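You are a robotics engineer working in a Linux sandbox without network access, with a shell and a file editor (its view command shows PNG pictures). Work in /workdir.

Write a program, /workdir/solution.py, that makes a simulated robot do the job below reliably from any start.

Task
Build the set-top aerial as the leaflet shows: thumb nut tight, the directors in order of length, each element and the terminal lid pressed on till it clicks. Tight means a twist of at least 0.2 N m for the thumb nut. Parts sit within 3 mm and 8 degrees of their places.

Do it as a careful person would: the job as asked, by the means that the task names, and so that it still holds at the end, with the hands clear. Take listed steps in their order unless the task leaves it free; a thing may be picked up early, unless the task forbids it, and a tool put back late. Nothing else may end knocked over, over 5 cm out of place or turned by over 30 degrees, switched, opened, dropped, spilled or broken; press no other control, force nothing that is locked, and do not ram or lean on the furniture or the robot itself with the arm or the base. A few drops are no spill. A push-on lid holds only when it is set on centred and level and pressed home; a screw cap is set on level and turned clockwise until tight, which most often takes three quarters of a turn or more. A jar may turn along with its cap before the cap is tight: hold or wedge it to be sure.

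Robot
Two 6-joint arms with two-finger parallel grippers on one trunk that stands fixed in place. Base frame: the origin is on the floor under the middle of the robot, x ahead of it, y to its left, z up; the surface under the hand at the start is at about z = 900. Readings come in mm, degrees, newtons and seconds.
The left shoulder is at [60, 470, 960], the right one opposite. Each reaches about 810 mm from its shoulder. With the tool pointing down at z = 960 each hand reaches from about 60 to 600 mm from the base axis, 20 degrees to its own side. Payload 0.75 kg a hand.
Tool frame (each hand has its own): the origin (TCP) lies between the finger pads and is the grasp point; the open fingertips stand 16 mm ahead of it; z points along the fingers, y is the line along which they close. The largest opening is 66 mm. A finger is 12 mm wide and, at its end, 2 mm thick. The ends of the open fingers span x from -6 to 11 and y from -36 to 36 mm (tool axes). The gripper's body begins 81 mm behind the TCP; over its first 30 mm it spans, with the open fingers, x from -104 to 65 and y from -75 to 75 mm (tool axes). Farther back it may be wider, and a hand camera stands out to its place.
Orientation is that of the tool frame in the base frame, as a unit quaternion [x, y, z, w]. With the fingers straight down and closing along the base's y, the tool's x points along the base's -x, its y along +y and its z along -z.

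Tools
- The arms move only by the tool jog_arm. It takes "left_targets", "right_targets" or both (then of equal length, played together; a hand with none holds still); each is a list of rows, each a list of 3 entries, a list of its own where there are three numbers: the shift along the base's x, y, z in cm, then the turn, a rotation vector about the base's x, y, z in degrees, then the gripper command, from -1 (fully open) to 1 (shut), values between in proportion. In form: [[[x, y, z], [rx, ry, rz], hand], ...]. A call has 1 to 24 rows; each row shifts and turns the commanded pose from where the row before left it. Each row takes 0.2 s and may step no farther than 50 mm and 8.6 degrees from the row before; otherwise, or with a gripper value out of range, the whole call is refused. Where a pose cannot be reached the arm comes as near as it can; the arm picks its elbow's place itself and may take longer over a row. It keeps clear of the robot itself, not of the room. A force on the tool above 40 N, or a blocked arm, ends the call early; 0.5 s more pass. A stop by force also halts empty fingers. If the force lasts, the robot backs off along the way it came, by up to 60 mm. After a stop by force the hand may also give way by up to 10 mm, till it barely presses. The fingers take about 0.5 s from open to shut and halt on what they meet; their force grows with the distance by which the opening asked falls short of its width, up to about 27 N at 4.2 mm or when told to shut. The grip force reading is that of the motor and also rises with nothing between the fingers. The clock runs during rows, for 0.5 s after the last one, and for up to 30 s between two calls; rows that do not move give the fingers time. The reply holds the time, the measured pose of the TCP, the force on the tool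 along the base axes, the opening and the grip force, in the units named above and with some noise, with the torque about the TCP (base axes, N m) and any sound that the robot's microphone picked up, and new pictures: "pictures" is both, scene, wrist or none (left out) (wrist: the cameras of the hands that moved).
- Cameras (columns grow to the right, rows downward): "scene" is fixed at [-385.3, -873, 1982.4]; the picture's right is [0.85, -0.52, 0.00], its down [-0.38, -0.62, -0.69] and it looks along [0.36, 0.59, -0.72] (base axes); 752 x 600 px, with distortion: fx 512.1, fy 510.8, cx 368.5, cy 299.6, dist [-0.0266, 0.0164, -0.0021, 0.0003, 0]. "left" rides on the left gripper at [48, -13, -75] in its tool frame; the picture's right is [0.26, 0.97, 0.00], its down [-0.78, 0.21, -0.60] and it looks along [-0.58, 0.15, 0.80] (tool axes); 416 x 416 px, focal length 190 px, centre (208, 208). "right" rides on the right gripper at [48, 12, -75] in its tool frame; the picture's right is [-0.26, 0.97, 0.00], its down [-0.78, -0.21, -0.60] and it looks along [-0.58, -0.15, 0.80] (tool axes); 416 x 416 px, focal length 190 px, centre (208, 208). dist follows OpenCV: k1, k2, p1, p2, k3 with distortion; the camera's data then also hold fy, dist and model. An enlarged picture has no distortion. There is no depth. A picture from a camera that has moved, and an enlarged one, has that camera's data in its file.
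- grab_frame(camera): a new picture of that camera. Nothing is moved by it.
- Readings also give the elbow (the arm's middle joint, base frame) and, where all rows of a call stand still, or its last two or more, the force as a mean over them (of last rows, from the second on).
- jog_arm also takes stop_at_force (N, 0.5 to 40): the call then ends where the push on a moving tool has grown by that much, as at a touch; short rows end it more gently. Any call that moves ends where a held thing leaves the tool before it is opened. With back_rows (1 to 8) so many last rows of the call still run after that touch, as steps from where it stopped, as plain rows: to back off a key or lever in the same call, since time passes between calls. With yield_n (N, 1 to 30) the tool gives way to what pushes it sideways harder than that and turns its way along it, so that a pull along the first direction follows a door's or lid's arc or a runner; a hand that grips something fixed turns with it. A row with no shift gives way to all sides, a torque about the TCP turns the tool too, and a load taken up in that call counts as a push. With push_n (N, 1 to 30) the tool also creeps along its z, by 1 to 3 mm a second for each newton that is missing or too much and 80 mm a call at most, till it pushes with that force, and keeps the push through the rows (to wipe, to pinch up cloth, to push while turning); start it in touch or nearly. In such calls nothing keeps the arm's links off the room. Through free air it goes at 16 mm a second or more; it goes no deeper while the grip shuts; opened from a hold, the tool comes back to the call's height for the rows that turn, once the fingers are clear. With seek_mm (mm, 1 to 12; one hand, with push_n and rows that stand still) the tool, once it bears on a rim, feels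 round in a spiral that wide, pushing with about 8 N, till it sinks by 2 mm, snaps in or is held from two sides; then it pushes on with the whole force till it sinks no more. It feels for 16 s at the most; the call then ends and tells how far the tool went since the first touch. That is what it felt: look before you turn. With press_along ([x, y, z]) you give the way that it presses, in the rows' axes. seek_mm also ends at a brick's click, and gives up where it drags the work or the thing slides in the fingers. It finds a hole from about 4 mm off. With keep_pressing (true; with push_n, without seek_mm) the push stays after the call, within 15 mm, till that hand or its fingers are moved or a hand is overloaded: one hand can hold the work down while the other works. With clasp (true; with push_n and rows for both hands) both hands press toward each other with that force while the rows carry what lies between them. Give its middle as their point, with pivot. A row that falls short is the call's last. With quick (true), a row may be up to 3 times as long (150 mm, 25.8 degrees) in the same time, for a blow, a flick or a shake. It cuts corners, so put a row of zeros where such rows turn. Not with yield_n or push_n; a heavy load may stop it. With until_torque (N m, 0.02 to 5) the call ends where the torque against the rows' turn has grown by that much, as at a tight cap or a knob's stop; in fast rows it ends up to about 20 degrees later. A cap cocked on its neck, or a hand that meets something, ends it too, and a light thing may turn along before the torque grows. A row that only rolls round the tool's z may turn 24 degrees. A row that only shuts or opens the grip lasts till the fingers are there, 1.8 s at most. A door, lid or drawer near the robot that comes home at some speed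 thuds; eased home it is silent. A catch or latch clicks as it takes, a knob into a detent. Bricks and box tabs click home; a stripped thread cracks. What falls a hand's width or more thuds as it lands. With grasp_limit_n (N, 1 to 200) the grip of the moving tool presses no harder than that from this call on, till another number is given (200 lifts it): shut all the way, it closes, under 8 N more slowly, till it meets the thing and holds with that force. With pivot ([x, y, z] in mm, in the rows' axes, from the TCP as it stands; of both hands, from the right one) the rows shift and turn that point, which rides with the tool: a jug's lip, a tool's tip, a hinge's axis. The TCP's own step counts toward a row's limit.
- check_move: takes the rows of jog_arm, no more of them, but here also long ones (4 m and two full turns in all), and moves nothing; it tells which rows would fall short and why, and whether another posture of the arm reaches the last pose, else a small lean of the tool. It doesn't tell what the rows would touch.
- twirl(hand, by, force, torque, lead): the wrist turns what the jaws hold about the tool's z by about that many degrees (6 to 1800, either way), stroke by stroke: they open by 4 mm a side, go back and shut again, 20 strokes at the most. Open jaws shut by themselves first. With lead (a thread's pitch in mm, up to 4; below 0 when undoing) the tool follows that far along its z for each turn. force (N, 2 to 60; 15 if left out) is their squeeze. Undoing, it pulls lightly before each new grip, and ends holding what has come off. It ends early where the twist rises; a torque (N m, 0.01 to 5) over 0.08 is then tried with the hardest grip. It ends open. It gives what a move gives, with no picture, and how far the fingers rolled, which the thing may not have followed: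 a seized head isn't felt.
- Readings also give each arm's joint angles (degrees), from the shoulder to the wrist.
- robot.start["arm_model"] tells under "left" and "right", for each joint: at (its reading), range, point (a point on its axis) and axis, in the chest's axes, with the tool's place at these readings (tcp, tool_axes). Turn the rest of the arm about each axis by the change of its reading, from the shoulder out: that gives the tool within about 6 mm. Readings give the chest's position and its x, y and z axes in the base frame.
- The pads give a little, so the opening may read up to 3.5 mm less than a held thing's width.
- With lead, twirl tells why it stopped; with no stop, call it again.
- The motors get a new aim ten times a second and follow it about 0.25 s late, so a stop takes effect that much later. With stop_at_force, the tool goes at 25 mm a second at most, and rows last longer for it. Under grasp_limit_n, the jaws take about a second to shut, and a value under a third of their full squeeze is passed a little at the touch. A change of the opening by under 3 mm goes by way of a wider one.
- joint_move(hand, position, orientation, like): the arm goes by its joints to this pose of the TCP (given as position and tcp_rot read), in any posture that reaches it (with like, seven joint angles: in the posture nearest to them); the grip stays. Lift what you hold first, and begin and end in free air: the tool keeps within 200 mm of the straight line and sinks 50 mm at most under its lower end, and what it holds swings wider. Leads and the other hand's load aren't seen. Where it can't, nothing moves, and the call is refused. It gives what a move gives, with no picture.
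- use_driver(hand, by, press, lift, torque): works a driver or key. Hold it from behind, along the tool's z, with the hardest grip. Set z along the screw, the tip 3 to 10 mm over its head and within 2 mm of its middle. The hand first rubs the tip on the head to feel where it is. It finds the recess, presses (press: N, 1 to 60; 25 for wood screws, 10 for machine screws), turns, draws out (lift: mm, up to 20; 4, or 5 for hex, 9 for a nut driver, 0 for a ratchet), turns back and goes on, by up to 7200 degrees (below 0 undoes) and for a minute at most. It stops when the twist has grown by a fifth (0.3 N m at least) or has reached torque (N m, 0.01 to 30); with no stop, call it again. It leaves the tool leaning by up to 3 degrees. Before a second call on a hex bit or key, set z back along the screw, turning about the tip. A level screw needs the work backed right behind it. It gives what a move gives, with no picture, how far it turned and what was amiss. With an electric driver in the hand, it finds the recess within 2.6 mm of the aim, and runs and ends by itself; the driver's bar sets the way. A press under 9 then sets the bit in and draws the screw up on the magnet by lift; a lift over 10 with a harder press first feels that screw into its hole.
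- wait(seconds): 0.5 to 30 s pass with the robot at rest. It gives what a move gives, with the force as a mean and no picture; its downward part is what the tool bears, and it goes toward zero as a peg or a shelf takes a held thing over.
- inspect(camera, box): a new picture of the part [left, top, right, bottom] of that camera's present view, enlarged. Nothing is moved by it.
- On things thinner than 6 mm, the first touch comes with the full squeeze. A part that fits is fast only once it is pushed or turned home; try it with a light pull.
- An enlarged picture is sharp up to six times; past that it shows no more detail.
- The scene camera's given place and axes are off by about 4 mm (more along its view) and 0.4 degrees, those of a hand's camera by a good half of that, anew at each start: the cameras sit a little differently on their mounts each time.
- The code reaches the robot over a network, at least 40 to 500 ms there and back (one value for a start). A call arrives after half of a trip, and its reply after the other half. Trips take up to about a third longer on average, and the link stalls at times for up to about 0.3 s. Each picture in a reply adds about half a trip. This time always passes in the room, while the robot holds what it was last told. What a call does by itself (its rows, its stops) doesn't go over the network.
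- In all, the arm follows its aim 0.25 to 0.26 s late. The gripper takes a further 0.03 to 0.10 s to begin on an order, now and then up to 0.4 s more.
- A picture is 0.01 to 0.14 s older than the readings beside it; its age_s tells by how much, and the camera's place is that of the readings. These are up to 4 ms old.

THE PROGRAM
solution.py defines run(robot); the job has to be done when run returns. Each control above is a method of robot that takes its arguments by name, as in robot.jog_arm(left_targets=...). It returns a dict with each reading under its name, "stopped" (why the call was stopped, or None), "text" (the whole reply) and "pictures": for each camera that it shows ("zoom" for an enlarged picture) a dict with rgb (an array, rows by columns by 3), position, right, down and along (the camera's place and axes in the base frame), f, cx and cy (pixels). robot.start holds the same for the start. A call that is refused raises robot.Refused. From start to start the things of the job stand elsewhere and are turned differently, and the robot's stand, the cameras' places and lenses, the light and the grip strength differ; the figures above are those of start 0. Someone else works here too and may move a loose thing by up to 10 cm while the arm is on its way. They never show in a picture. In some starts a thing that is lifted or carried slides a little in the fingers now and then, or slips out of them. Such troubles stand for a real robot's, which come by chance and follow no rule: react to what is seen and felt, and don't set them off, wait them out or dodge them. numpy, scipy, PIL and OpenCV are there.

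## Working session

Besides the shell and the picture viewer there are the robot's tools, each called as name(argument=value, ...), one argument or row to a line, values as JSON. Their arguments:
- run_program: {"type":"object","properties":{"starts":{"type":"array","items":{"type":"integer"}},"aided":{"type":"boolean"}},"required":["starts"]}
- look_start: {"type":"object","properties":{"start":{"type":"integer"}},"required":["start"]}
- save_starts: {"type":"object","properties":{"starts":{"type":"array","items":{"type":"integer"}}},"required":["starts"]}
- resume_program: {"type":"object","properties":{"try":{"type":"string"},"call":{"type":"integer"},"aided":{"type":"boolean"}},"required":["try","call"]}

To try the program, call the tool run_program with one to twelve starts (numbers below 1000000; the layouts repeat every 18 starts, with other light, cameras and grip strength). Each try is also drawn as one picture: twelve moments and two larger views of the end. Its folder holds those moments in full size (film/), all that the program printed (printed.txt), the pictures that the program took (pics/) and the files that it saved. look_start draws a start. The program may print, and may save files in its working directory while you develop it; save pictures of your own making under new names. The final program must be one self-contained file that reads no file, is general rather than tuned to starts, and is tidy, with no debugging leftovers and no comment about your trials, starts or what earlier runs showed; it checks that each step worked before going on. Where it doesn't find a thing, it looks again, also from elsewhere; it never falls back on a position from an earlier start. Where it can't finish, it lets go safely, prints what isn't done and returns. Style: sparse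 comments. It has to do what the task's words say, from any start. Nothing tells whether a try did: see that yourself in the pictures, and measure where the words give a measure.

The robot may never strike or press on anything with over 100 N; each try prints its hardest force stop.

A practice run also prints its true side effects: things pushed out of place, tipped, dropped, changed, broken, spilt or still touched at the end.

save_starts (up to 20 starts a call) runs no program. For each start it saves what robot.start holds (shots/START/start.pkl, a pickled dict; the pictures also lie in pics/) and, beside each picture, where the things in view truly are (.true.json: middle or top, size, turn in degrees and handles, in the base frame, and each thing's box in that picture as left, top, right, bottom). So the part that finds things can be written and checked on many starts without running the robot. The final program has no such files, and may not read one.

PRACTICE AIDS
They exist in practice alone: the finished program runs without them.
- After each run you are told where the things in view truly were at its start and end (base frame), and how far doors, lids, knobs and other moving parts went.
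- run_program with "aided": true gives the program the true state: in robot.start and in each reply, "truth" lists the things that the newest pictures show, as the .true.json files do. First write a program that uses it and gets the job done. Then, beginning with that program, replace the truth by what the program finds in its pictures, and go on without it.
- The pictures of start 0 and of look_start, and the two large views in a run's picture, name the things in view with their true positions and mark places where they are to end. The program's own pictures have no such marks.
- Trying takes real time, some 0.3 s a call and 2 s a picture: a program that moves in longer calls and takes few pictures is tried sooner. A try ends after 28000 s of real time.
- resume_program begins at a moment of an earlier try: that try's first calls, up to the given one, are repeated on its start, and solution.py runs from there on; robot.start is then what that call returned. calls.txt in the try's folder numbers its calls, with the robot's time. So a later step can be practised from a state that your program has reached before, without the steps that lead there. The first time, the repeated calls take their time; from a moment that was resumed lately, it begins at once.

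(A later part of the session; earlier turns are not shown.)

```bash
cd /workdir; ls src; wc -l src/*; grep -n "^def \|^class \|    def " dev/core.py
```

```text
__pycache__
a_geom.py
b_arm.py
c_view.py
d_shape.py
e_parts.py
f_fit.py
g_calib.py
h_find.py
i_room.py
j_grasp.py
k_look.py
l_handle.py
m_site.py
n_build.py
      0 src/__pycache__
    131 src/a_geom.py
    229 src/b_arm.py
    102 src/c_view.py
    101 src/d_shape.py
     65 src/e_parts.py
    177 src/f_fit.py
    149 src/g_calib.py
    337 src/h_find.py
    177 src/i_room.py
    126 src/j_grasp.py
    219 src/k_look.py
    247 src/l_handle.py
    197 src/m_site.py
    353 src/n_build.py
   2610 total
28:def norm(v):
32:def unit(v):
37:def batches(items, size):
41:def rot(vector):
45:def rotvec(R):
49:def pose(p=(0, 0, 0), R=np.eye(3)):
55:def spin(axis, angle):
64:def shift(x=0.0, y=0.0, z=0.0):
68:def apply(T, points):
75:def nudged(T, step):
79:def offset(A, B):
85:def angle(a, b):
89:def heading(v):
93:def swing(a, b):
98:def levelled(T, height):
107:def forward(q, base, side):
116:def inverse(T, base, side):
141:class Trouble(Exception):
145:class NoWay(Trouble):
149:class NoGrasp(NoWay):
153:class Lost(Trouble):
160:def fingers_down(yaw=0.0, pitch=0.0, roll=0.0):
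164:class Arm:
167:    def __init__(self, rig, name):
186:    def base(self):
189:    def fk(self, q):
192:    def ik(self, T):
195:    def reading(self, key):
198:    def read_motors(self):
203:    def q(self):
207:    def tool(self):
211:    def mount(self):
215:    def width(self):
218:    def margin(self, T):
223:    def lead(self, q, slack):
229:    def give(self, force, point=None):
235:    def rows_to(self, command):
240:    def rows(self, path):
247:    def push(self, force, point=None, trim=0.0):
255:    def line(self, goal, step=40.0, turn=6.0):
261:    def along(self, tools):
265:    def arc(self, start, goal, step=32.0, turn=5.6):
272:    def follow(self, path, **options):
275:    def settle(self, goal, tolerance=1.0, step=12.0):
285:    def roll(self, turn, rise=0.0, **options):
289:    def set_opening(self, opening):
293:    def take(self, body, local):
299:    def forget_load(self):
303:    def let_go(self):
307:    def back_off(self, distance=35.0):
311:def camera_pose(picture):
316:class Rig:
319:    def __init__(self, robot):
325:    def other(self, arm):
328:    def call(self, control, **arguments):
347:    def play(self, rows, free=True, **options):
382:def contrast(a, b):
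386:def likeness(tone, paint):
390:def both_fingers(corners, opening):
394:class View:
397:    def __init__(self, arm, picture):
408:    def mask_fingers(self, margin):
415:    def tone(self, uv, blur=0.5):
423:    def likeness(self, paint):
428:    def update(self):
433:    def depth(self, points):
436:    def project(self, points):
440:    def local_rays(self, uv):
444:    def rays(self, uv):
447:    def paint(self, mask, points, value=1):
451:    def sees(self, uv, border=2):
457:def sample(image, uv):
470:def block(*sides):
475:def ring(radius, count, *heights, start=0.0):
480:def frame(width, depth, z, x=0.0):
484:def between(a, b, step):
489:def thinned(points, step):
493:class Shape:
496:    def __init__(self, solids, rods=(), rims=(), step=2.5):
524:    def add_solid(self, paint, corners, skin):
535:    def uncovered(self, columns, depth=0):
539:    def heights(self, points):
543:    def distance(self, points):
546:    def hides(self, points, eye, grow=-0.5):
553:    def outline(self, eye):
577:def layout(site):
585:def alike(name, where):
590:def cheeks(paint, length=18, root=0.0, tip=-7.5):
595:def element(paint, height, solids, rods, rims=()):
600:def part_shapes():
633:class Body:
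636:    def __init__(self, name, shape, where=None, holder=None):
640:    def adopt(self, guess):
645:    def pose(self):
649:    def middle(self):
652:    def carrier(self, view):
655:    def pose_in(self, view):
658:    def at(self, where):
663:def hand_shape(opening):
669:def sharpest(views, point, count):
674:def in_sight(view, points, bodies):
689:class Trace:
694:    def __init__(self, body, view, bodies, reach, slide, most=260):
729:    def votes(self, slides):
736:    def errors(self, tolerance):
753:def support(traces, play=4.0):
762:def fit(subjects, views, others=(), reaches=(6, 3, 1.5), leeway=(10, 10, 10, 10, 10, 10), search=False):
793:def refit(body, starts, views, others, leeway, doubt):
795:    def merit(guess):
810:def match_views(views):
827:def intersect(views, first, second, ray1, ray2):
838:def balance(arm, views):
845:class Calibration:
851:    def __init__(self, arms, views):
861:    def errors(self):
864:    def adopt(self, errors, views):
870:    def locate_camera(self, arm, views):
884:    def varied(self, measure, views):
893:    def align(self, views):
894:        def misses():
908:    def adjust(self, bodies, views, grounded=()):
910:        def sightings():
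941:    def refine(self, bodies, views, grounded):
950:    def learn(self, body):
973:def standing(up):
977:def round_outline(corners, step):
981:class TopView:
986:    def __init__(self, views, height):
993:    def merge(views, grid):
1007:    def like(self, paint):
1010:    def under(self, body):
1014:    def without(self, bodies):
1020:    def cells(self, points):
1024:    def match(self, layers, yaws, stride):
1036:    def guesses(self, body):
1047:    def front_edge(self):
1052:    def covered(self, edge, bodies, size):
1061:class Votes:
1064:    def __init__(self, views, paints, low, high, step):
1088:    def channel(self, paints):
1091:    def read(self, points, channel):
1095:    def erase(self, body):
1101:    def marks(self, paint, size):
1110:def evolved(T, merit, scales):
1119:def guesses(body, mark, views):
1132:    def merit(T):
1147:def lowest(body):
1153:def variants(body):
1180:def rated(guess):
1188:def majority(answers):
1193:def boom_signs(boom, views):
1207:def best(bodies):
1211:def fitted(body, where, views, others, reaches=(3, 1.5)):
1222:def polished(body, views, others):
1233:def identify(body, marks, views, others):
1252:def identify_fallen_boom(boom, views, others):
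1259:    def merit(T):
1276:def identify_flat(body, top, views, others):
1284:def identify_boards(boards, top, views, others):
1306:def hand_balls(opening):
1312:def placed(T, balls):
1317:def arm_balls(arm, q, cargo):
1324:def cargo_of(arm):
1329:def gaps(balls, others):
1336:class Room:
1341:    def __init__(self, ground, edge, bodies, views):
1350:    def bottle_caps(self, views):
1358:    def inset(self, points):
1362:    def clutter(self, points):
1369:class Obstacles:
1372:    def __init__(self, room, bodies, balls=()):
1379:    def from_bodies(self, points):
1388:    def clearance(self, balls, floor=TABLE):
1399:    def spare(self, arm, tools, cargo):
1410:class Route:
1416:    def __init__(self, arm, goal, obstacles):
1423:    def free(self, q, growth):
1431:    def passable(self, a, b, growth):
1436:    def stations(self, count):
1448:    def find(self):
1477:def grasps_at(centre, closing, width, tilts, cost=0.0, firm=True, depth=5.0, approach=-EZ):
1484:def rod_grasps(centre, width, rolls, depth=5.0):
1491:def list_grasps(name):
1542:class Grasps:
1545:    def __init__(self, name, shape):
1551:    def clears(shape, tool, width):
1557:    def bulk(tool, width):
1561:    def apart_from(self, balls):
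1565:    def apart(self):
1568:    def relayed(self, costs):
1576:def strain(arm, tools, leeway=0.0):
1582:def access(arm, tools, widths, obstacles, rise, leeway=0.0):
1609:def mirrored(arm, x, y, z, yaw, pitch, roll):
1613:def balls_of(arm):
1617:def heart(body):
1622:def spots_on(body, point, radius):
1629:def hidden_share(eyes, spots, bodies):
1638:class Workplace(Rig):
1641:    def __init__(self, robot):
1646:    def others(self, *bodies):
1649:    def obstacles(self, *without, extra=(), beside=None):
1653:    def travel(self, arm, goal):
1661:    def rest(self, arm):
1664:    def move(self, arm, goal):
1679:    def photograph(self, arm):
1682:    def zoom(self, arm, point, radius):
1689:    def viewpoint(self, arm, point, radius, earlier, elevation, subjects):
1712:    def look(self, point, radius, earlier=(), elevation=55, subjects=(), arms=None):
1723:    def sweep(self):
1733:    def survey(self):
1759:    def examine(self, body, earlier, caution=0.1):
1773:    def recognised(self, body, views, earlier):
1781:    def candidates(self, body, views, centre, radius):
1796:    def locate(self, body):
1821:def rise_of(body):
1825:class Handler(Workplace):
1828:    def reach_costs(self, body, places, obstacles, usable=True):
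1837:    def pick_costs(self, body, obstacles):
1840:    def lying_on(self, body):
1847:    def approach(self, arm, body, grasp, width):
1852:    def close_on(self, arm, body, grasp, width):
1863:    def grip(self, arm, body, grasp, width):
1873:    def feel(self, body, views):
1875:        def change(local, since):
1878:        def doubt(local):
1898:    def meeting(self, body, wanted):
1921:    def hand_over(self, body, wanted):
1934:    def pick_up(self, body, onward):
1945:    def fetch(self, body, places):
1957:    def whims(self, shape):
1961:    def carry(self, body, places):
1970:    def elbow_room(self, body, spots):
1975:    def free_spots(self, body, ghosts=(), count=60):
1994:    def put_down(self, body, spots):
2003:    def move_aside(self, body, ghosts, onward):
2018:    def empty_hands(self, keep):
2031:    def withdraw(self):
2044:    def persist(self, step, *arguments, tries=8):
2065:def aside_cost(body):
2070:def screwing_pose(arm, nut, turn=0.0):
2076:def sliding_way(start, site, timing=1.0, count=25):
2082:def swept(body, way):
2088:class SitePlanner(Handler):
2091:    def ghosts(self, site, before=None, way=()):
2096:    def seat_costs(self, body, seat, obstacles, turned=True):
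2101:    def onward_costs(self, body, site):
2105:    def among(self, *bodies):
2108:    def site_strain(self, sites):
2117:    def site_costs(self, sites, holding):
2131:    def rough_sites(self):
2163:    def burdens(self, body, site, way):
2175:    def choose_site(self):
2189:    def blockers(self, body, onward):
2198:    def uncover(self, body, site, way=(), waiting=()):
2207:    def clear(self, body, site, way=(), waiting=()):
2215:    def slide(self, way):
2243:    def set_foot(self):
2268:def key_point(body):
2273:class Builder(SitePlanner):
2276:    def __init__(self, robot):
2281:    def tight(self):
2284:    def host(self, body):
2287:    def seat(self, body):
2290:    def height(self, body):
2293:    def sits(self, body):
2301:    def carry_along(self, host, before):
2308:    def track(self, body, views):
2324:    def review(self, body):
2332:    def boom_reversed(self):
2343:    def find_aerial(self):
2355:    def watch(self, body, sides=2):
2372:    def line_up(self, body, attempt):
2390:    def hover(self, body):
2394:    def lower(self, body, goal):
2411:    def press(self, body, most):
2430:    def insert(self, body):
2447:    def press_again(self, body):
2461:    def seen_seated(self, body):
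2464:    def on_aerial(self, body):
2470:    def fit_part(self, body):
2495:    def missing_clicks(self):
2498:    def mend(self):
2517:    def twist(self, arm):
2520:    def has_nut(self, arm):
2525:    def twist_home(self, arm, free_twist):
2540:    def stroke(self, arm, twists):
2552:    def tighten(self):
2577:    def remaining(self):
2580:    def build(self):
2595:    def finish(self):
2602:def run(robot):wc: src/__pycache__: Is a directory
```

```bash
cd /workdir; sed -n 1470,1606p dev/core.py; sed -n 1818,2062p dev/core.py
```

```text
# ---------------------------------------------------------------- grasps

FINGERTIP = np.array([3.2, 0, 16])
HAND_OVER = 3.0  # the cost of passing a part to the other hand


def grasps_at(centre, closing, width, tilts, cost=0.0, firm=True, depth=5.0, approach=-EZ):
    """Tool poses that close on a point; a firm grasp is one with which the part can be seated."""
    for tilt, y in itertools.product(tilts, (closing, -closing)):
        z = rot(tilt * closing) @ approach
        yield pose(centre, np.c_[np.cross(y, z), y, z]) @ pose(depth * EZ - FINGERTIP), width, cost, firm


def rod_grasps(centre, width, rolls, depth=5.0):
    for roll in rolls:
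        turned = rot(roll * EY)
        yield from grasps_at(centre, turned @ EX, width, np.sign(centre[1]) * np.array([20, 0, -20, -35, -50]),
                             abs(centre[1]) / 100 + 5 - depth, firm=False, depth=depth, approach=-turned @ EZ)


def list_grasps(name):
    above, below = np.arange(-70, 71, 10), np.arange(90, 271, 15)
    if name == "foot":
        yield from grasps_at((0, 0, 33), EX, 37.9, above, depth=9)
        yield from grasps_at((0, 0, 33), EY, 31.8, above, depth=9)
    elif name == "mast":
        yield from grasps_at((0, 0, 95), EY, 23.8, above, depth=6.5)
        yield from grasps_at((0, 0, 92), EX, 39.7, above, 0.7)
        for closing, width in ((EX, 19.6), (EY, 13.6)):
            yield from grasps_at((0, 0, 68), closing, width, (-90, -75, 75, 90), 0.3)
            yield from grasps_at((0, 0, 25), closing, width, range(60, 301, 15), 0.5, firm=False)
    elif name == "boom":
        for x in (-80, -45, -12, 10, 45, 80):
            for roll in (0, 90, 180, 270):
                turned = rot(roll * EX)
                yield from grasps_at((x, 0, 7.5) + 2.5 * turned @ EZ, turned @ EY, 15, above[1::1 + (roll > 0)],
                                     abs(x + 5) / 40, firm=abs(x) < 20 and not roll, depth=6, approach=-turned @ EZ)
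    elif name == "nut":
        for closing in ring(1, 12, 0, start=15)[:6]:
            yield from grasps_at((0, 0, 10), closing, 24.8, range(-45, 46, 15))
            yield from grasps_at((0, 0, 12), closing, 24.8, range(-30, 31, 15), 1.0, depth=2)
            yield from grasps_at((0, 0, 9), closing, 24.8, range(90, 271, 30), firm=False, depth=3)
    elif name == "lid":
        for closing, width in ((EX, 33.8), (EY, 43.8)):
            yield from grasps_at((0, 0, 6.5), closing, width, above, depth=4)
            yield from grasps_at((0, 0, 3.5), closing, width, below, firm=False, depth=4)
    elif name == "reflector":
        yield from grasps_at((0, 0, 55), EX, 11.8, above, 0.3, depth=7)
        yield from grasps_at((0, 0, 38), EX, 11.8, above, depth=7)
        yield from grasps_at((0, 0, 49), EY, 17.6, (-105, -90, -75, -60, 60, 75, 90, 105), 0.5, depth=3)
        for y in (-80, -45, 45, 80):
            yield from rod_grasps((0, y, 63), 6, [0])
        for y, z in itertools.product((-100, -65, -30, 30, 65, 100), (21.4, 49.2)):
            yield from rod_grasps((0, y, z), 33.8, (90, 270), depth=4)
    elif name == "dipole":
        yield from grasps_at((0, 0, 14), EX, 32, above, depth=7)
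        yield from grasps_at((0, 0, 12), EX, 32, below, firm=False)
        for y in (-85, -50, 50, 85):
            yield from rod_grasps((0, y, 8.2), 27, (0, 180))
            yield from rod_grasps((11, y, 8.2), 5, (60, 90, 120))
            yield from rod_grasps((-11, y, 8.2), 5, (-60, -90, -120))
    else:
        yield from grasps_at((0, 0, 8.5), EX, 18, above)
        yield from grasps_at((0, 0, 5), EX, 18, below, firm=False)
        for y, side in itertools.product((40, DIRECTORS[name] / 2 - 16), (-1, 1)):
            yield from rod_grasps((0, side * y, 7), 5, range(0, 360, 45))
            if y > 40:
                yield from rod_grasps((0, side * y, 7), 5, (-115, -90, -65, 65, 90, 115), depth=2.5)


@functools.cache
class Grasps:
    """The ways to hold a part, and which two of them leave room for each other."""

    def __init__(self, name, shape):
        usable = [grasp for grasp in list_grasps(name) if self.clears(shape, *grasp[:2])]
        self.tools, self.widths, self.costs, self.firm = map(np.array, zip(*usable))
        self.balls = np.array([self.bulk(tool, width) for tool, width in zip(self.tools, self.widths)])

    @staticmethod
    def clears(shape, tool, width):
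        way = tool @ pose(np.outer((0, 10, 22, 35), -EZ))
        balls = np.r_[placed(tool[None], hand_balls(width + 4)), placed(way, hand_balls(width + SLACK))]
        return np.all(shape.distance(balls[..., :3]) > balls[..., 3])

    @staticmethod
    def bulk(tool, width):
        balls = hand_balls(width + SLACK / 2)
        return placed(tool, balls[(balls[:, 3] > 4) | (np.arange(len(balls)) % 2 == 0)] * (1, 1, 1, 1.2) + (0, 0, 0, 2))

    def apart_from(self, balls):
        return gaps(self.balls, balls).min(1) > 0

    def apart(self):
        return np.array([self.apart_from(balls) for balls in self.balls])

    def relayed(self, costs):
        """Costs by arm and grasp, where the part may change hands up to twice on the way."""
        for _ in range(2):
            taken_over = np.where(self.apart, (costs + self.costs)[::-1, None], np.inf).min(-1)
            costs = np.minimum(costs, HAND_OVER + taken_over)
        return costs


def strain(arm, tools, leeway=0.0):
    """The cost of working in these poses: it grows near the joints' limits and with the hand's tilt."""
    margin = arm.margin(tools) + leeway
    return np.where(margin > 0, 1.5 * np.exp(-np.abs(margin) / 8) + 0.7 * (1 + tools[..., 2, 2]), np.inf)


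def access(arm, tools, widths, obstacles, rise, leeway=0.0):
    """The cost of coming to these poses with open fingers and of rising from them, or the other way round."""
    cost = strain(arm, tools, leeway) + strain(arm, shift(z=rise) @ tools, leeway)
    widths, tolerance = np.broadcast_to(widths, tools.shape[:-2]), 0.8 + leeway
    for width in np.unique(widths[np.isfinite(cost)]):
        chosen, spare = (widths == width) & np.isfinite(cost), np.full(cost.shape, FAR)
        for up, back in ((0, 0), (0, 14), (0, 35), (rise / 2, 0), (rise, 0)):
            live = chosen & (spare > -tolerance)
            hand = hand_balls(min(width + SLACK * (up == 0), FULL_OPENING))
            passed = shift(z=up) @ tools[live] @ shift(z=-back)
            spare[live] = np.minimum(spare[live], obstacles.spare(arm, passed, hand))
        cost += np.where(spare > -tolerance, 2 * np.exp(-np.abs(spare) / 2) + 7 * np.maximum(-spare, 0), np.inf)
    return cost / 2


# ---------------------------------------------------------------- moving about and looking

SURVEY = [  # the left hand's x, y, z, yaw, pitch and roll; the right hand mirrors them
    (260, 150, 1135, 10, -10, 0), (330, 200, 1135, -60, 0, -12), (360, 330, 1150, -75, -12, -8),
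    (370, 470, 1180, -65, 0, -12), (340, 600, 1190, -80, -15, 0), (260, 620, 1190, -10, -18, 0),
    (330, 480, 1180, 5, 0, 10), (290, 340, 1150, -5, -22, -8), (370, 540, 1190, 70, -8, 10),
    (370, 400, 1160, 80, -15, 5), (360, 260, 1140, 65, 0, 12)]
SURVEY_MIDDLE = [(320, 110, 1125, 75, 0, 20), (290, 30, 1125, 0, -15, 20)]
REST = (270, 370, 1190, -25, -18, 0)
SURE = 0.36  # the support above which a fit is believed
RISES = {"foot": 0, "mast": 46, "boom": 46, "nut": 27}  # how far a part is lifted straight up from where it sits


def rise_of(body):
    return RISES.get(body.name, 24)


class Handler(Workplace):
    """Picks parts up, passes them from hand to hand and puts them down."""

    def reach_costs(self, body, places, obstacles, usable=True):
        """By arm, place and grasp: the cost of taking the part from that place, or of leaving it there."""
        grasps = Grasps(body.name, body.shape)
        usable = np.broadcast_to(usable, grasps.firm.shape)
        costs = np.full((2, len(places), len(usable)), np.inf)
        costs[:, :, usable] = [access(arm, places[:, None] @ grasps.tools[usable], grasps.widths[usable], obstacles,
                                      rise_of(body)) for arm in self.arms]
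        return costs

    def pick_costs(self, body, obstacles):
        return self.reach_costs(body, body.pose[None], obstacles)[:, 0]

    def lying_on(self, body):
        """The other bodies that the part would catch on when lifted."""
        lifted = inv(pose(np.outer(np.arange(4, 40, 3), EZ)) @ body.pose)
        return [other for other in self.others(body, *self.fitted) if other.name in MARKS
                and norm(other.middle - body.middle) < norm(other.shape.high) + norm(body.shape.high)
                and body.shape.distance(apply(lifted @ other.pose, other.shape.cloud)).min() < 0.5]

    def approach(self, arm, body, grasp, width):
        arm.opening = min(width + SLACK, FULL_OPENING)
        self.move(arm, body.pose @ grasp @ shift(z=-35))
        return self.zoom(arm, apply(body.pose @ grasp, FINGERTIP), np.clip(body.shape.high.max(), 35, 70))

    def close_on(self, arm, body, grasp, width):
        arm.settle(body.pose @ grasp @ shift(z=-20), 2.5)
        arm.settle(body.pose @ grasp, step=6)
        error = offset(inv(body.pose @ grasp) @ arm.tool, np.eye(4)) * (1, 0, 1, 0, 1, 0)
        arm.set_opening(0)
        if abs(arm.width + 0.7 - width) > 3:
            arm.set_opening(max(width, arm.width) + SLACK)
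            arm.back_off()
            raise Trouble(f"the fingers missed the {body.name}")
        arm.take(body, inv(grasp @ nudged(np.eye(4), error)))

    def grip(self, arm, body, grasp, width):
        """Takes hold of a loose part, after a last look that it is still there."""
        view, guess = self.approach(arm, body, grasp, width), body.at(body.local)
        views = [view, *(trace.view for trace in body.traces)]
        fit([guess], views, self.others(body), (4, 2, 1.5), leeway=(4, 4, 4, 1.5, 1.5, 3))
        if support([trace for trace in guess.traces if trace.view is view]) < 0.4 * body.support:
            raise Trouble(f"the {body.name} is not where it was")
        body.local, body.traces = guess.local, []
        self.close_on(arm, body, grasp, width)

    def feel(self, body, views):
        """Finds how a held part sits: it may have slid or swung, but it stays midway between the fingers."""
        def change(local, since):
            return offset(local @ inv(since) @ pivot, pivot)

        def doubt(local):
            askew = norm(change(local, arm.taken) * (0, 1, 0, 0.3, 0, 0.3))
            moved = norm(change(local, body.local) * (1.5, 1.5, 1.5, 1, 1, 1))
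            sunk = np.mean(obstacles.from_bodies(apply(arm.tool @ local, skin)) < -2)
            return 0.02 * min(max(askew - 2, 0), 6) + min(moved / 90, 0.25) / len(views) ** 1.5 + min(sunk, 0.1)

        arm, pivot, tries = body.holder, pose(FINGERTIP - 5 * EZ), []
        obstacles, skin = self.obstacles(), body.shape.cloud[body.shape.cloud[:, 2] > 0][::4]
        centred = nudged(pivot, change(body.local, arm.taken) * (1, 0, 1, 0.5, 1, 0.5)) @ inv(pivot) @ arm.taken
        down = unit(-arm.tool[2, :3] * (1, 0, 1) + 0.3 * EZ)
        for turns, slides in [((0, 6, -6, 14, -14), (0 * EZ, 9 * down)), ((0, 10, -10), (10 * EX, -10 * EX, -9 * down)),
                              (np.r_[-84:-20:12, 24:90:12], (3 * down,))][:2 + (len(views) > 1)]:
            starts = [pose(slide) @ pivot @ spin(1, turn) @ inv(pivot) @ centred for turn in turns for slide in slides]
            tries.append(refit(body, starts, views, self.others(body), (5, 0.7, 5, 1, 3 * len(views), 1), doubt))
            tries[-1].score = tries[-1].support - doubt(tries[-1].local)
            if best(tries).support > 1.2 * SURE:
                break
        body.adopt(best(tries))
        self.calibration.learn(body)

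    def meeting(self, body, wanted):
        """A pose in the air for the giving hand, and the grasp with which the other hand takes the part there."""
        grasps, giver, obstacles = Grasps(body.name, body.shape), body.holder, self.obstacles()
        taker = self.other(giver)
        room = gaps(grasps.balls, grasps.bulk(inv(body.local), giver.width)).min(1)
        wanted = np.where(room > -3, wanted + np.exp(-room / 8), np.inf)
        options = np.argsort(wanted)[:min(40, np.isfinite(wanted).sum())]
        low, high = (280, -160, 1010, 0, 0, 0), (480, 160, 1200, 360, 100, 360)
        x, y, z, yaw, tilt, roll = CHANCE.uniform(low, high, (9000, 6)).T
        tools = pose(np.c_[x, y, z]) @ fingers_down(yaw, tilt) @ spin(2, roll)
        tools = tools[(giver.margin(tools) > 3) & (self.room.inset((tools @ body.local)[:, :3, 3]) > 70)]
        takes = (tools @ body.local)[:, None] @ grasps.tools[options]
        cost = (strain(giver, tools) + strain(giver, tools @ shift(z=-35)) + tools[:, 2, 3] / 200)[:, None]
        cost = (cost + strain(taker, takes) + strain(taker, takes @ shift(z=-35))) / 2 + wanted[options]
        for i, j in zip(*np.unravel_index(np.argsort(cost, None)[:min(1500, np.isfinite(cost).sum())], cost.shape)):
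            way, hand = takes[i, j] @ pose(np.outer((0, 35), -EZ)), hand_balls(grasps.widths[options[j]] + SLACK)
            giving = arm_balls(giver, giver.ik(tools[i]), hand_balls(giver.width))
            if (obstacles.spare(giver, tools[i][None], cargo_of(giver))[0] > 15
                    and obstacles.spare(taker, way, hand).min() > 15
                    and gaps(arm_balls(taker, taker.ik(way), hand), giving).min() > 2):
                return tools[i], options[j]
        raise NoWay(f"the hands cannot pass the {body.name}")

    def hand_over(self, body, wanted):
        grasps, giver = Grasps(body.name, body.shape), body.holder
        taker, (tool, index) = self.other(giver), self.meeting(body, wanted)
        self.move(giver, tool)
        own = self.zoom(giver, heart(body), 80)
        self.feel(body, [own, self.look(heart(body), 90, [own], 30, [body])])
        view = self.approach(taker, body, grasps.tools[index], grasps.widths[index])
        self.feel(body, [view, self.zoom(giver, heart(body), 60)])
        self.close_on(taker, body, grasps.tools[index], grasps.widths[index])
        giver.let_go()
        giver.back_off()
        return index

    def pick_up(self, body, onward):
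        grasps = Grasps(body.name, body.shape)
        total = self.pick_costs(body, self.obstacles(body)) + onward
        if not np.isfinite(total.min()):
            raise NoGrasp(f"no grasp serves for the {body.name}")
        side, index = np.unravel_index(total.argmin(), total.shape)
        arm = self.arms[side]
        self.grip(arm, body, grasps.tools[index], grasps.widths[index])
        arm.follow(arm.line(shift(z=rise_of(body) + 4) @ arm.tool, 8))
        return index

    def fetch(self, body, places):
        """Takes a fresh grasp of a part, one with a finite cost at the places, and returns its index."""
        grasps = Grasps(body.name, body.shape)
        onward = grasps.relayed(places)
        wanted = onward + grasps.costs + self.whims(onward.shape)
        index = None if body.holder else self.pick_up(body, wanted)
        while True:
            side = self.arms.index(body.holder)
            if index is not None and places[side, index] <= onward[side, index]:
                return index
            index = self.hand_over(body, wanted[1 - side])

    def whims(self, shape):
        """After setbacks, chance has a say in the choices, so that a failed way is not just repeated."""
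        return CHANCE.uniform(0, 0.5 * self.setbacks + 1e-6, shape)

    def carry(self, body, places):
        """Brings a held part over the handiest of the places, and returns that place's index."""
        arm = body.holder
        cost = access(arm, places @ inv(body.local), arm.width, self.obstacles(), rise_of(body), leeway=3.5)
        if not np.isfinite(cost.min()):
            raise NoWay(f"the {body.name} sits badly in the fingers")
        self.move(arm, shift(z=rise_of(body)) @ places[cost.argmin()] @ inv(body.local))
        return cost.argmin()

    def elbow_room(self, body, spots):
        """How far a part at each spot would stay from where the others have to be gripped."""
        hearts = [np.r_[heart(other), 0] for other in self.others(body) if other.name not in BOARDS]
        return gaps(placed(spots, body.shape.balls), np.array(hearts)).min(1, initial=55)

    def free_spots(self, body, ghosts=(), count=60):
        """Poses in which the part stands clear on the table or on a board's plate."""
        shape, here = body.shape, np.r_[body.pose[:2, 3], heading(body.pose[:3, 0])]
        x, y, yaw = np.r_[CHANCE.uniform((250, -700, 0), (600, 700, 360), (int(80 * norm(shape.high)), 3)),
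                          here + CHANCE.normal(size=(3000, 3)) ** (3, 1, 3) * (20, 200, 4)].T
        spots = pose(np.c_[x, y, 0 * x + TABLE - shape.low[2]]) @ spin(2, yaw)
        boards = [self.bodies[name] for name in BOARDS]
        for board in boards:
            inside = np.abs(apply(inv(board.pose), spots[:, :3, 3])[:, :2]) < board.shape.high[:2] - 25
            spots[inside.all(1), 2, 3] += FLOORS[1] * (body.name != "boom")
        spots = spots[np.min([norm(spots[:, :2, 3] - arm.shoulder[:2]) for arm in self.arms], 0) < 600]
        inset = self.room.inset(apply(spots, shape.corners))
        spots = spots[(inset.min(1) > 15) & (self.room.inset(spots[:, :3, 3]) > 40)]
        parts, everything = self.obstacles(body, *boards, extra=ghosts), self.obstacles(body)
        for balls in (shape.balls[::19], shape.balls[::5], shape.balls):
            spots = spots[parts.clearance(placed(spots, balls), floor=0).min(1, initial=FAR) > 14]
            spots = spots[everything.clearance(placed(shift(z=10) @ spots, balls)).min(1, initial=FAR) > 7.5]
        return spots[np.argsort(CHANCE.uniform(0, 11, len(spots)) - self.elbow_room(body, spots))[:count]]

    def put_down(self, body, spots):
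        arm = body.holder
        spot = spots[self.carry(body, spots)]
        self.feel(body, [self.zoom(arm, apply(arm.tool, FINGERTIP), 80)])
        arm.settle(shift(z=10) @ spot @ inv(body.local), 1.5)
        arm.follow(arm.line(shift(z=-1.5) @ spot @ inv(body.local), 3), free=False)
        arm.let_go()
        arm.back_off()

    def move_aside(self, body, ghosts, onward):
        """Stands a part on a free spot, clear of the ghosts, from which it can go on at the onward costs."""
        grasps, obstacles = Grasps(body.name, body.shape), self.obstacles(body, extra=ghosts)
        spots = self.free_spots(body, ghosts)
        if not len(spots):
            raise NoWay(f"no free spot for the {body.name}")
        steady = grasps.firm | (body.name == "boom") & (grasps.tools[:, 2, 2] < -0.6)
        there = self.reach_costs(body, spots, obstacles, steady)
        going_on = np.minimum((there + (grasps.costs + onward)[:, None]).min((0, 2)), 12)
        cramped = 6 * (20 / self.elbow_room(body, spots)) ** 2 + 3 * np.exp(-self.room.inset(spots[:, :3, 3]) / 50)
        there += (going_on + cramped + norm(spots[:, :3, 3] - body.middle) / 800)[:, None]
        index = self.fetch(body, there.min(1))
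        cost = there[self.arms.index(body.holder), :, index]
        self.put_down(body, spots[cost <= cost.min() + 0.5])

    def empty_hands(self, keep):
        """Sets down what the hands hold: upright if the grasp allows it, else as it hangs."""
        for arm in self.arms:
            if arm.held and not any(arm.held is thing for thing in keep):
                body, obstacles = arm.held, self.obstacles()
                spots = self.free_spots(body, count=200)
                if not np.isfinite(access(arm, spots @ inv(body.local), arm.width, obstacles, rise_of(body))).any():
                    hanging = fingers_down() @ pose(R=body.local[:3, :3])
                    bulk = np.r_[body.shape.corners, apply(inv(body.local), FINGERTIP + 3 * EZ)[None]]
                    spots = shift(z=body.shape.low[2] - apply(hanging, bulk)[:, 2].min()) @ spots @ hanging
                    spots = spots[obstacles.clearance(placed(spots, body.shape.balls)).min(1) > -2]
                self.put_down(body, spots)

    def withdraw(self):
        """Draws the hands back from whatever they are close to."""
        for arm in self.arms:
            if self.obstacles(beside=self.other(arm)).clearance(balls_of(arm)).min() > 10:
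                continue
            if arm.held and arm.held.name != "foot":
                arm.follow(arm.line(shift(z=rise_of(arm.held)) @ arm.tool, 6))
            else:
                arm.let_go()
                arm.back_off()
            if self.room.clutter(balls_of(arm)[:, :3]).min() < 20:
                arm.follow(arm.line(shift(z=40) @ arm.tool, 10))

    def persist(self, step, *arguments, tries=8):
        """Does a step, starting over after each setback, and after every other one with empty hands."""
        for setbacks in range(tries):
            for body in self.bodies.values():
                body.traces = []
            try:
                self.setbacks = setbacks
                if setbacks:
                    self.withdraw()
                self.empty_hands(arguments if setbacks % 2 else ())
                return step(*arguments)
            except SETBACKS as trouble:
                if isinstance(trouble, Lost):
                    raise
                if setbacks == tries - 1:
                    raise Trouble(trouble) from trouble
                print(f"Trying again: {trouble}.")
```

```bash
cd /workdir; sed -n 566,662p dev/core.py; sed -n 752,808p dev/core.py; ls runs/048_start1827/pics | awk -F_ '$1>=790 && $1<=860' | tr '\n' ' '; cat dev/mont.py
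```

```text
# ---------------------------------------------------------------- the parts

STUD_HOLE = -50.0
DIRECTORS = {"red": 188, "orange": 179, "yellow": 170, "green": 161, "blue": 152, "purple": 143, "white": 134}
HOLES = dict(zip(["reflector", "dipole", *DIRECTORS], (-210, -148, -92, -8, 36, 80, 124, 168, 211)))
SEATS = {  # in the leaflet's order: what each part goes on, and where
    "mast": ("foot", shift(z=12)), "boom": ("mast", shift(-STUD_HOLE, 0, 94.7)), "nut": ("mast", shift(z=109.7)),
    **{name: ("boom", shift(HOLES[name], 0, 15)) for name in ("reflector", "dipole")}, "lid": ("dipole", shift(z=22)),
    **{name: ("boom", shift(HOLES[name], 0, 15)) for name in DIRECTORS}}


def layout(site):
    """Where every part ends if the foot stands at the site(s)."""
    poses = {"foot": site}
    for name, (host, seat) in SEATS.items():
        poses[name] = poses[host] @ seat
    return poses


def alike(name, where):
    """The poses in which a part looks and fits the same."""
    return where[..., None, :, :] @ spin(2, np.arange(0, 360, {"boom": 360, "nut": 30}.get(name, 180)))


def cheeks(paint, length=18, root=0.0, tip=-7.5):
    section = [(7.9, root), (11.9, root), (11.9, tip), (9.6, tip), (7.9, tip + 0.22 * (root - tip))]
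    return [(paint, np.array([(x * length / 2, s * y, z) for x in (-1, 1) for y, z in section]), 0) for s in (-1, 1)]


def element(paint, height, solids, rods, rims=()):
    saddle = [(paint, block(18, 23.8, (0, height)), 1), *cheeks(paint)]
    return Shape(saddle + solids, [(paint, (0, 0, -9), (0, 0, 1), 2.25), *rods], rims)


def part_shapes():
    plate = np.array([p + (i * 98.4, j * 30.4, 0) for i in (-1, 1) for j in (-1, 1) for p in ring(31, 16, 2, 11.8)
                      if min(p[0] * i, p[1] * j) > -0.1])
    bend = np.array([(11 * np.cos(t), 101.5 + 11 * np.sin(t), 8.2) for t in np.linspace(0, np.pi, 5)])
    loop = np.r_[bend, bend * (-1, -1, 1)]
    shapes = {
        "foot": Shape([("slate", plate, 0), ("black", block(37.9, 31.8, (11.8, 46)), 0)],
                      rims=[frame(25.5, 19.6, 46)], step=4),
        "mast": Shape([("tube", block(19.6, 13.6, (0, 89)), 0), ("black", block(39.7, 23.8, (88, 94.7)), 0),
                       *cheeks("black", 39.7, 94.7, 103)], [("metal", (0, 0, 94), (0, 0, 126), 3)]),
        "boom": Shape([("metal", block(449, 15, (0, 15)), 0), ("red", block((-231.7, -224.5), 15, (0, 15)), 0),
                       ("black", block((224.5, 231.7), 15, (0, 15)), 0)],
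                      rims=[frame(9, 9, 15, STUD_HOLE)] + [frame(7.8, 7.8, 15, x) for x in HOLES.values()], step=4),
        "nut": Shape([("brass", ring(12.85, 12, 5.3, 15), 0), ("brass", ring(7.5, 12, 0, 6), 0)],
                     rims=[ring(3.5, 12, 15)], step=2),
        "reflector": element("black", 14, [("black", block(11.8, 17.6, (2, 70)), 1)],
                             [("metal", (0, -130, z), (0, 130, z), 3) for z in (7.3, 35.5, 63)]),
        "dipole": element("white", 6, [("white", block(32, 42, (4.6, 22)), 0)],
                          [("metal", a, b, 2.5) for a, b in zip(loop, np.roll(loop, 1, 0))], [frame(27.5, 37.4, 22)]),
        "lid": Shape([("grey", block(33.8, 43.8, (0, 10)), 1.5), ("grey", block(27, 36.5, (-6, 1)), 0)]),
        "director board": Shape([("wood", block(250, 200, (0, 8)), 0), ("wood", block(244, 14, (8, 24)), 0)],
                                rims=[frame(6, 6, 24, 36 * i) for i in range(-3, 4)], step=4.5),
        "fittings board": Shape([("wood", block(200, 280, (0, 8)), 0), ("wood", block((0, 98), 14, (8, 24)), 0),
                                 ("wood", block((-83, -37), (55, 95), (8, 30)), 0)],
                                rims=[frame(21, 15, 30, -60) + 75 * EY], step=4.5),
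    }
    for paint, length in DIRECTORS.items():
        shapes[paint] = element(paint, 14, [], [("metal", (0, -length / 2, 7), (0, length / 2, 7), 2.5)])
    return shapes


# ---------------------------------------------------------------- fitting shapes to pictures

class Body:
    """A shape at a pose: in the room, or in the tool frame of the arm that holds it."""

    def __init__(self, name, shape, where=None, holder=None):
        self.name, self.shape, self.local, self.holder = name, shape, where, holder
        self.support, self.traces, self.score = 0.0, [], 0.0

    def adopt(self, guess):
        self.local = levelled(guess.local, guess.local[2, 3]) if self.name == "foot" else guess.local
        self.support, self.traces = guess.support, guess.traces

    @property
    def pose(self):
        return self.holder.tool @ self.local if self.holder else self.local

    @property
    def middle(self):
        return apply(self.pose, (self.shape.low + self.shape.high) / 2)

    def carrier(self, view):
        return view.tools[self.holder] if self.holder else np.eye(4)

    def pose_in(self, view):
        return self.carrier(view) @ self.local

    def at(self, where):
        return Body(self.name, self.shape, where, self.holder)


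@functools.cache

def support(traces, play=4.0):
    """The share of the edges that the pictures bear out; a view that had to slide far counts for little."""
    borne_out = sum(t.support @ t.weight / (1 + (norm(t.slide) / play) ** 4) for t in traces)
    return borne_out / (sum(t.weight.sum() for t in traces) + 5)


SEARCH = np.array([point for point in itertools.product(np.linspace(-1, 1, 21), repeat=2) if norm(point) < 1.01])


def fit(subjects, views, others=(), reaches=(6, 3, 1.5), leeway=(10, 10, 10, 10, 10, 10), search=False):
    """Moves the subjects onto the edges in the views. Each view may slide a little as a whole."""
    bodies = [body.at(body.local) for body in subjects]
    first, count, holder = [b.local for b in bodies], 6 * len(bodies), bodies[0].holder
    slides = np.zeros((len(views), 2))
    play = np.repeat([0.15 if view.arm is holder else 0.7 for view in views], 2)
    stiffness = np.r_[np.resize(np.array(leeway, float), count), play] ** -2
    for stage, reach in enumerate(reaches):
        traces = {(i, j): Trace(body, view, [*bodies, *others], reach, slides[j])
                  for i, body in enumerate(bodies) for j, view in enumerate(views)}
        traces = {key: trace for key, trace in traces.items() if len(trace.points) > 5}
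        searching = search and not stage
        for (_, j), trace in traces.items() if searching else ():
            slides[j] = reach * SEARCH[np.argmax((trace.votes(reach * SEARCH) + 0.1) * (1 - 0.15 * norm(SEARCH)))]
        for share in (0.25, 0.2, 0.15, 0.12) if searching else (0.6, 0.45, 0.3, 0.2):
            drift = np.r_[np.concatenate([offset(b.local, f) for b, f in zip(bodies, first)]), slides.ravel()]
            H, g = np.diag(stiffness), -stiffness * drift
            for (i, j), trace in traces.items():
                gap, weight, change = trace.errors(reach * share)
                k = np.r_[6 * i:6 * i + 6, count + 2 * j:count + 2 * j + 2]
                H[np.ix_(k, k)] += change.T @ (change * weight[:, None])
                g[k] += change.T @ (gap * weight)
            step = np.linalg.solve(H, g)
            slides += step[count:].reshape(-1, 2)
            for i, body in enumerate(bodies):
                body.local = nudged(body.local, step[6 * i:6 * i + 6])
    for i, body in enumerate(subjects):
        body.local, body.traces = bodies[i].local, [trace for key, trace in traces.items() if key[0] == i]
        body.support = support(body.traces)


def refit(body, starts, views, others, leeway, doubt):
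    """The best fit from several starts; doubt tells how much support a pose forfeits by being unlikely."""
    def merit(guess):
        return guess.support - doubt(guess.local)

    tries = []
    for start, reach in itertools.product(starts, (3.5, 9)):
        tries.append(body.at(start))
        fit(tries[-1:], views, others, (reach, 2.5), leeway, search=reach > 5)
    tries = sorted(tries, key=merit)[-4:]
    for guess in tries:
        fit([guess], views, others, (3, 1.5, 1.2), leeway)
    return max(tries, key=merit)


# ---------------------------------------------------------------- calibration
791_zoom.json 791_zoom.png 794_zoom.json 794_zoom.png 795_zoom.json 795_zoom.png 805_zoom.json 805_zoom.png 808_zoom.json 808_zoom.png 810_zoom.json 810_zoom.png 811_zoom.json 811_zoom.png 813_zoom.json 813_zoom.png 827_zoom.json 827_zoom.png 829_zoom.json 829_zoom.png 833_zoom.json 833_zoom.png 837_zoom.json 837_zoom.png 839_zoom.json 839_zoom.png 841_zoom.json 841_zoom.png 850_zoom.json 850_zoom.png 852_zoom.json 852_zoom.png 854_zoom.json 854_zoom.png import sys
from PIL import Image, ImageDraw
def mont(files,out,cols=3,w=None,labels=None):
    ims=[Image.open(f).convert('RGB') if isinstance(f,str) else Image.fromarray(f) for f in files]
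    if w: ims=[i.resize((w,int(i.height*w/i.width)),Image.LANCZOS) for i in ims]
    W=max(i.width for i in ims);H=max(i.height for i in ims)
    rows=(len(ims)+cols-1)//cols
    M=Image.new('RGB',(W*cols,H*rows))
    d=ImageDraw.Draw(M)
    for k,i in enumerate(ims):
        M.paste(i,((k%cols)*W,(k//cols)*H))
        l=labels[k] if labels else (files[k].split('/')[-1] if isinstance(files[k],str) else str(k))
        d.text(((k%cols)*W+2,(k//cols)*H+2),str(l),fill=(255,255,0),stroke_width=1,stroke_fill=(0,0,0))
    M.save(out)
if __name__=='__main__':
    mont(sys.argv[4:],sys.argv[1],int(sys.argv[2]),int(sys.argv[3]) or None)
```

```bash
cd /workdir/runs/048_start1827/pics; python ../../../dev/mont.py /workdir/tmp/m.png 4 400 805_zoom.png 808_zoom.png 810_zoom.png 811_zoom.png 813_zoom.png 837_zoom.png 839_zoom.png 841_zoom.png 850_zoom.png 852_zoom.png 854_zoom.png; cd ..; grep -n -i "green" log.txt | head -60; sed -n 800,825p calls.txt | cut -c1-200
```

```text
58:  = green (487.2 356.6 924.3 y-88 t0.5) 0.67 [true d[-3.8 -1.4  0.3] y-88 t0.0]
1304:== fit_part_green call 790 time 1698 real 2581 cpu 302
1305:>persist fit_part green
1306:> locate green
1307:>  examine green []
1313:<  examine green [] -> True (487.3 357.3 925.3 y-88 t2.5) s0.73 [true d[-3.8 -0.8  1.3] y-88 t0.0] 
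1314:> fetch green <(2, 496)>
1315:>  grip left green (7.7 -43.7 14.7 y-116 t125.4) 5
1318:>   close_on left green (7.7 -43.7 14.7 y-116 t125.4) 5
1322:<  grip left green (7.7 -43.7 14.7 y-116 t125.4) 5 ->  (487.6 357.1 924.6 y-88 t1.7) s0.73 [true d[-3.4  0.   0.1] y-88 t1.0] 
1324:>  hand_over green <(496,)>
1325:<   meeting green <(496,)> -> [(400.1 -20.0 1113.4 y6 t133.8) 11]  
1331:<   feel green [v804 v806] ->  (404.4 -52.5 1072.3 y138 t52.7) s0.26 [true d[-0.3  1.5 -0.7] y-114 t88.0] 
1336:<   feel green [v809 v810] ->  (407.5 -54.9 1069.3 y137 t51.4) s0.41 [true d[ 3.8 -0.8 -1.6] y-114 t88.0] 
1337:>   close_on right green (0.0 6.8 17.7 y-90 t160.0) 18
1347:!   close_on right green (0.0 6.8 17.7 y-90 t160.0) 18 :: the fingers missed the green
1348:!  hand_over green <(496,)> :: the fingers missed the green
1349:! fetch green <(2, 496)> :: the fingers missed the green
1350:PRINT Trying again: the fingers missed the green.
1380:> locate green
1381:> fetch green <(2, 496)>
1382:>  hand_over green <(496,)>
1383:<   meeting green <(496,)> -> [(355.2 -78.8 1132.2 y50 t135.5) 15]  
1389:<   feel green [v838 v841] ->  (362.9 -115.3 1095.3 y-176 t29.5) s0.30 [true d[-4.9  0.5 -2.6] y-37 t117.0] 
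1394:<   feel green [v844 v845] ->  (366.5 -115.5 1091.7 y-176 t29.7) s0.29 [true d[-1.3  0.3 -6.1] y-37 t117.0] 
1395:>   close_on right green (0.0 3.2 19.5 y-90 t180.0) 18
1401:!   close_on right green (0.0 3.2 19.5 y-90 t180.0) 18 :: the fingers missed the green
1402:!  hand_over green <(496,)> :: the fingers missed the green
1403:! fetch green <(2, 496)> :: the fingers missed the green
1404:PRINT Trying again: the fingers missed the green.
1406:> put_down green <(190, 4, 4)>
1407:>  carry green <(190, 4, 4)>
1410:<  carry green <(190, 4, 4)> -> 91  
1412:<  feel green [v853] ->  (349.6 415.4 998.5 y-19 t75.3) s0.23 [true d[-5.8 -3.3 -2.9] y102 t106.0] 
1418:< put_down green <(190, 4, 4)> ->  (348.6 416.5 974.2 y-20 t73.7) s0.23 [true d[ 106.2 -142.2  963.4] y-134 t14.0] 
1443:> locate green
1444:>  examine green []
1449:<  examine green [] -> False (348.6 416.5 974.2 y-20 t73.7) s0.23 [true d[ 106.2 -142.2  963.4] y-134 t14.0] 
1599:! locate green :: the green is nowhere to be seen
1600:!persist fit_part green :: the green is nowhere to be seen
1601:PRINT Stopped: the green is nowhere to be seen. Not done: green, blue, purple, white.
800 1722.2 s jog_arm
801 1723.6 s jog_arm
802 1729.9 s jog_arm
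803 1734.2 s jog_arm
804 1734.3 s inspect
805 1737.9 s jog_arm
806 1738.0 s inspect
807 1744.6 s jog_arm
808 1746.8 s jog_arm
809 1747.0 s inspect
810 1747.2 s inspect
811 1749.2 s jog_arm
812 1750.0 s jog_arm
813 1750.9 s jog_arm
814 1752.1 s jog_arm
815 1753.2 s jog_arm
816 1754.0 s jog_arm
817 1755.2 s jog_arm
818 1756.5 s jog_arm
819 1757.9 s jog_arm
820 1759.6 s jog_arm
821 1761.0 s jog_arm
822 1766.7 s jog_arm
823 1770.1 s jog_arm
824 1770.3 s inspect
825 1774.8 s jog_arm
```

View /workdir/tmp/m.png

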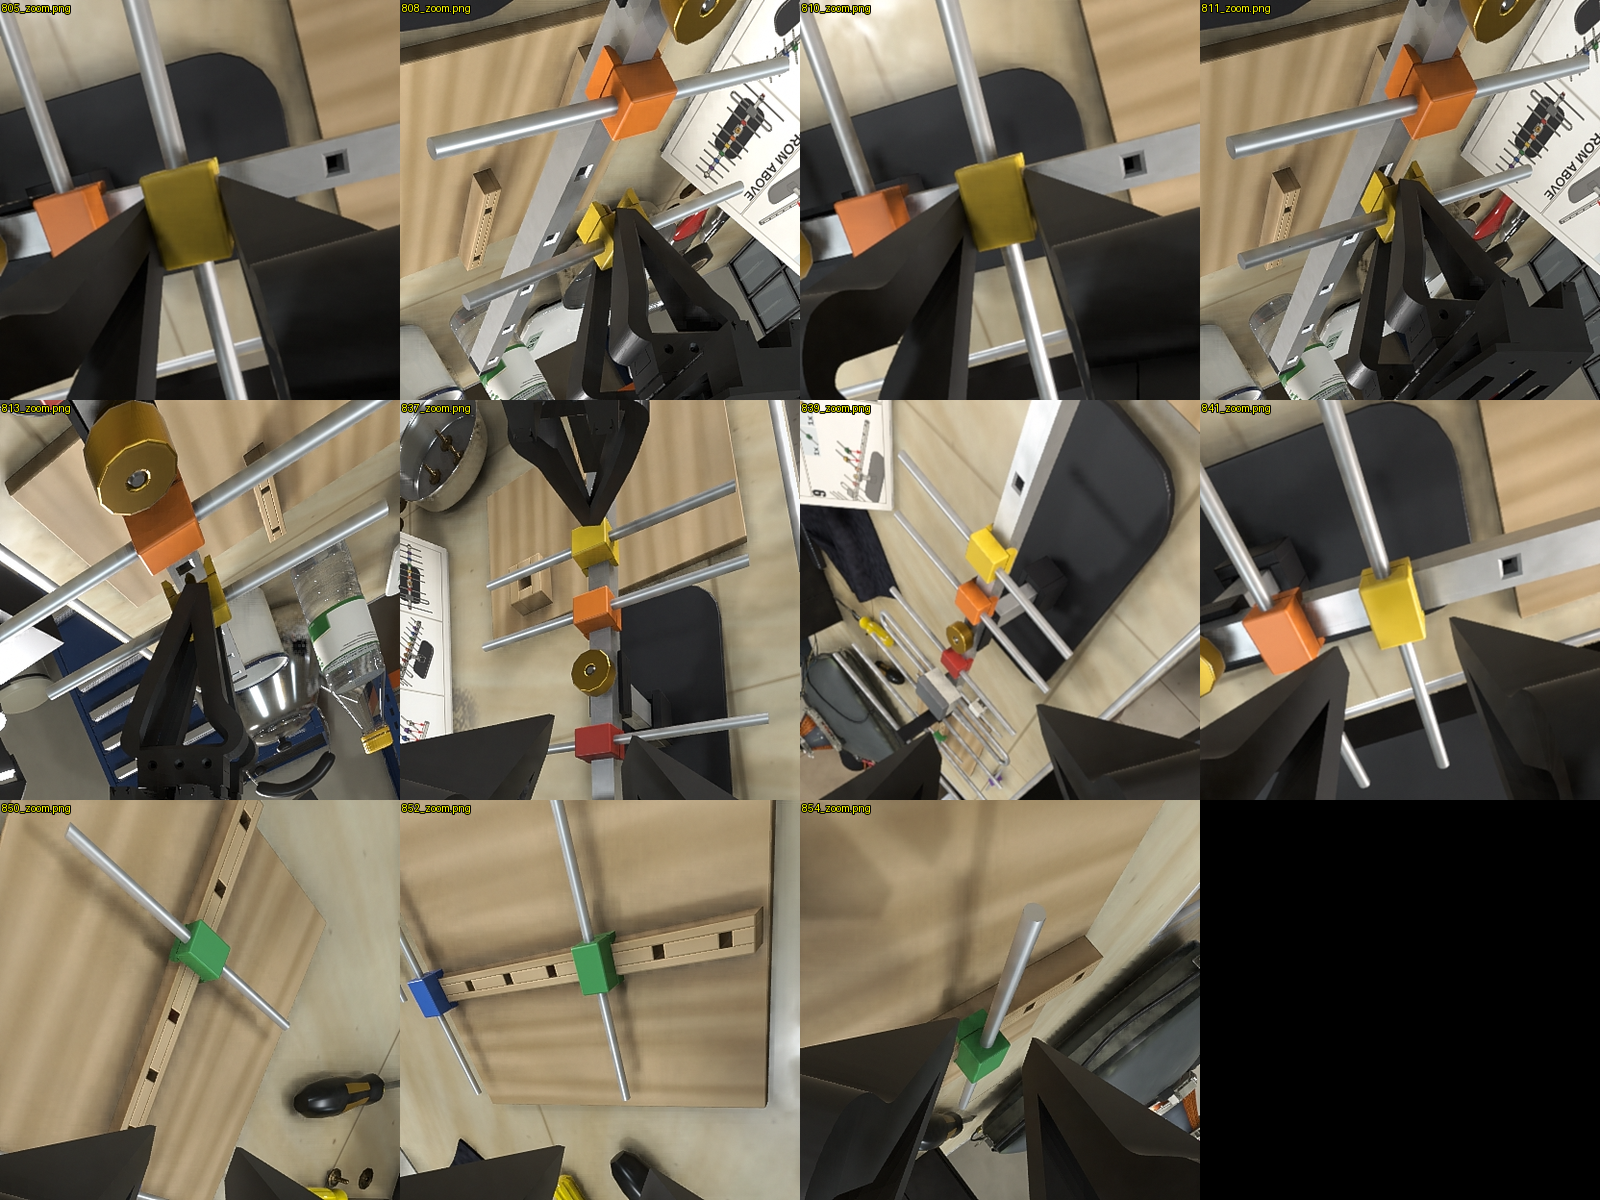

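```bash
cd /workdir/runs/048_start1827/pics; F=$(ls *.png | awk -F_ '$1>854 && $1<=925' | sort -n); echo $F; python ../../../dev/mont.py /workdir/tmp/m.png 4 400 $(echo $F | cut -d' ' -f1-16)
```

```text
861_zoom.png 863_zoom.png 866_zoom.png 867_zoom.png 882_zoom.png 884_zoom.png 886_zoom.png 889_zoom.png 891_zoom.png 894_zoom.png 896_zoom.png 899_zoom.png 902_zoom.png 903_zoom.png 911_zoom.png 918_zoom.png 921_zoom.png 923_zoom.png
```

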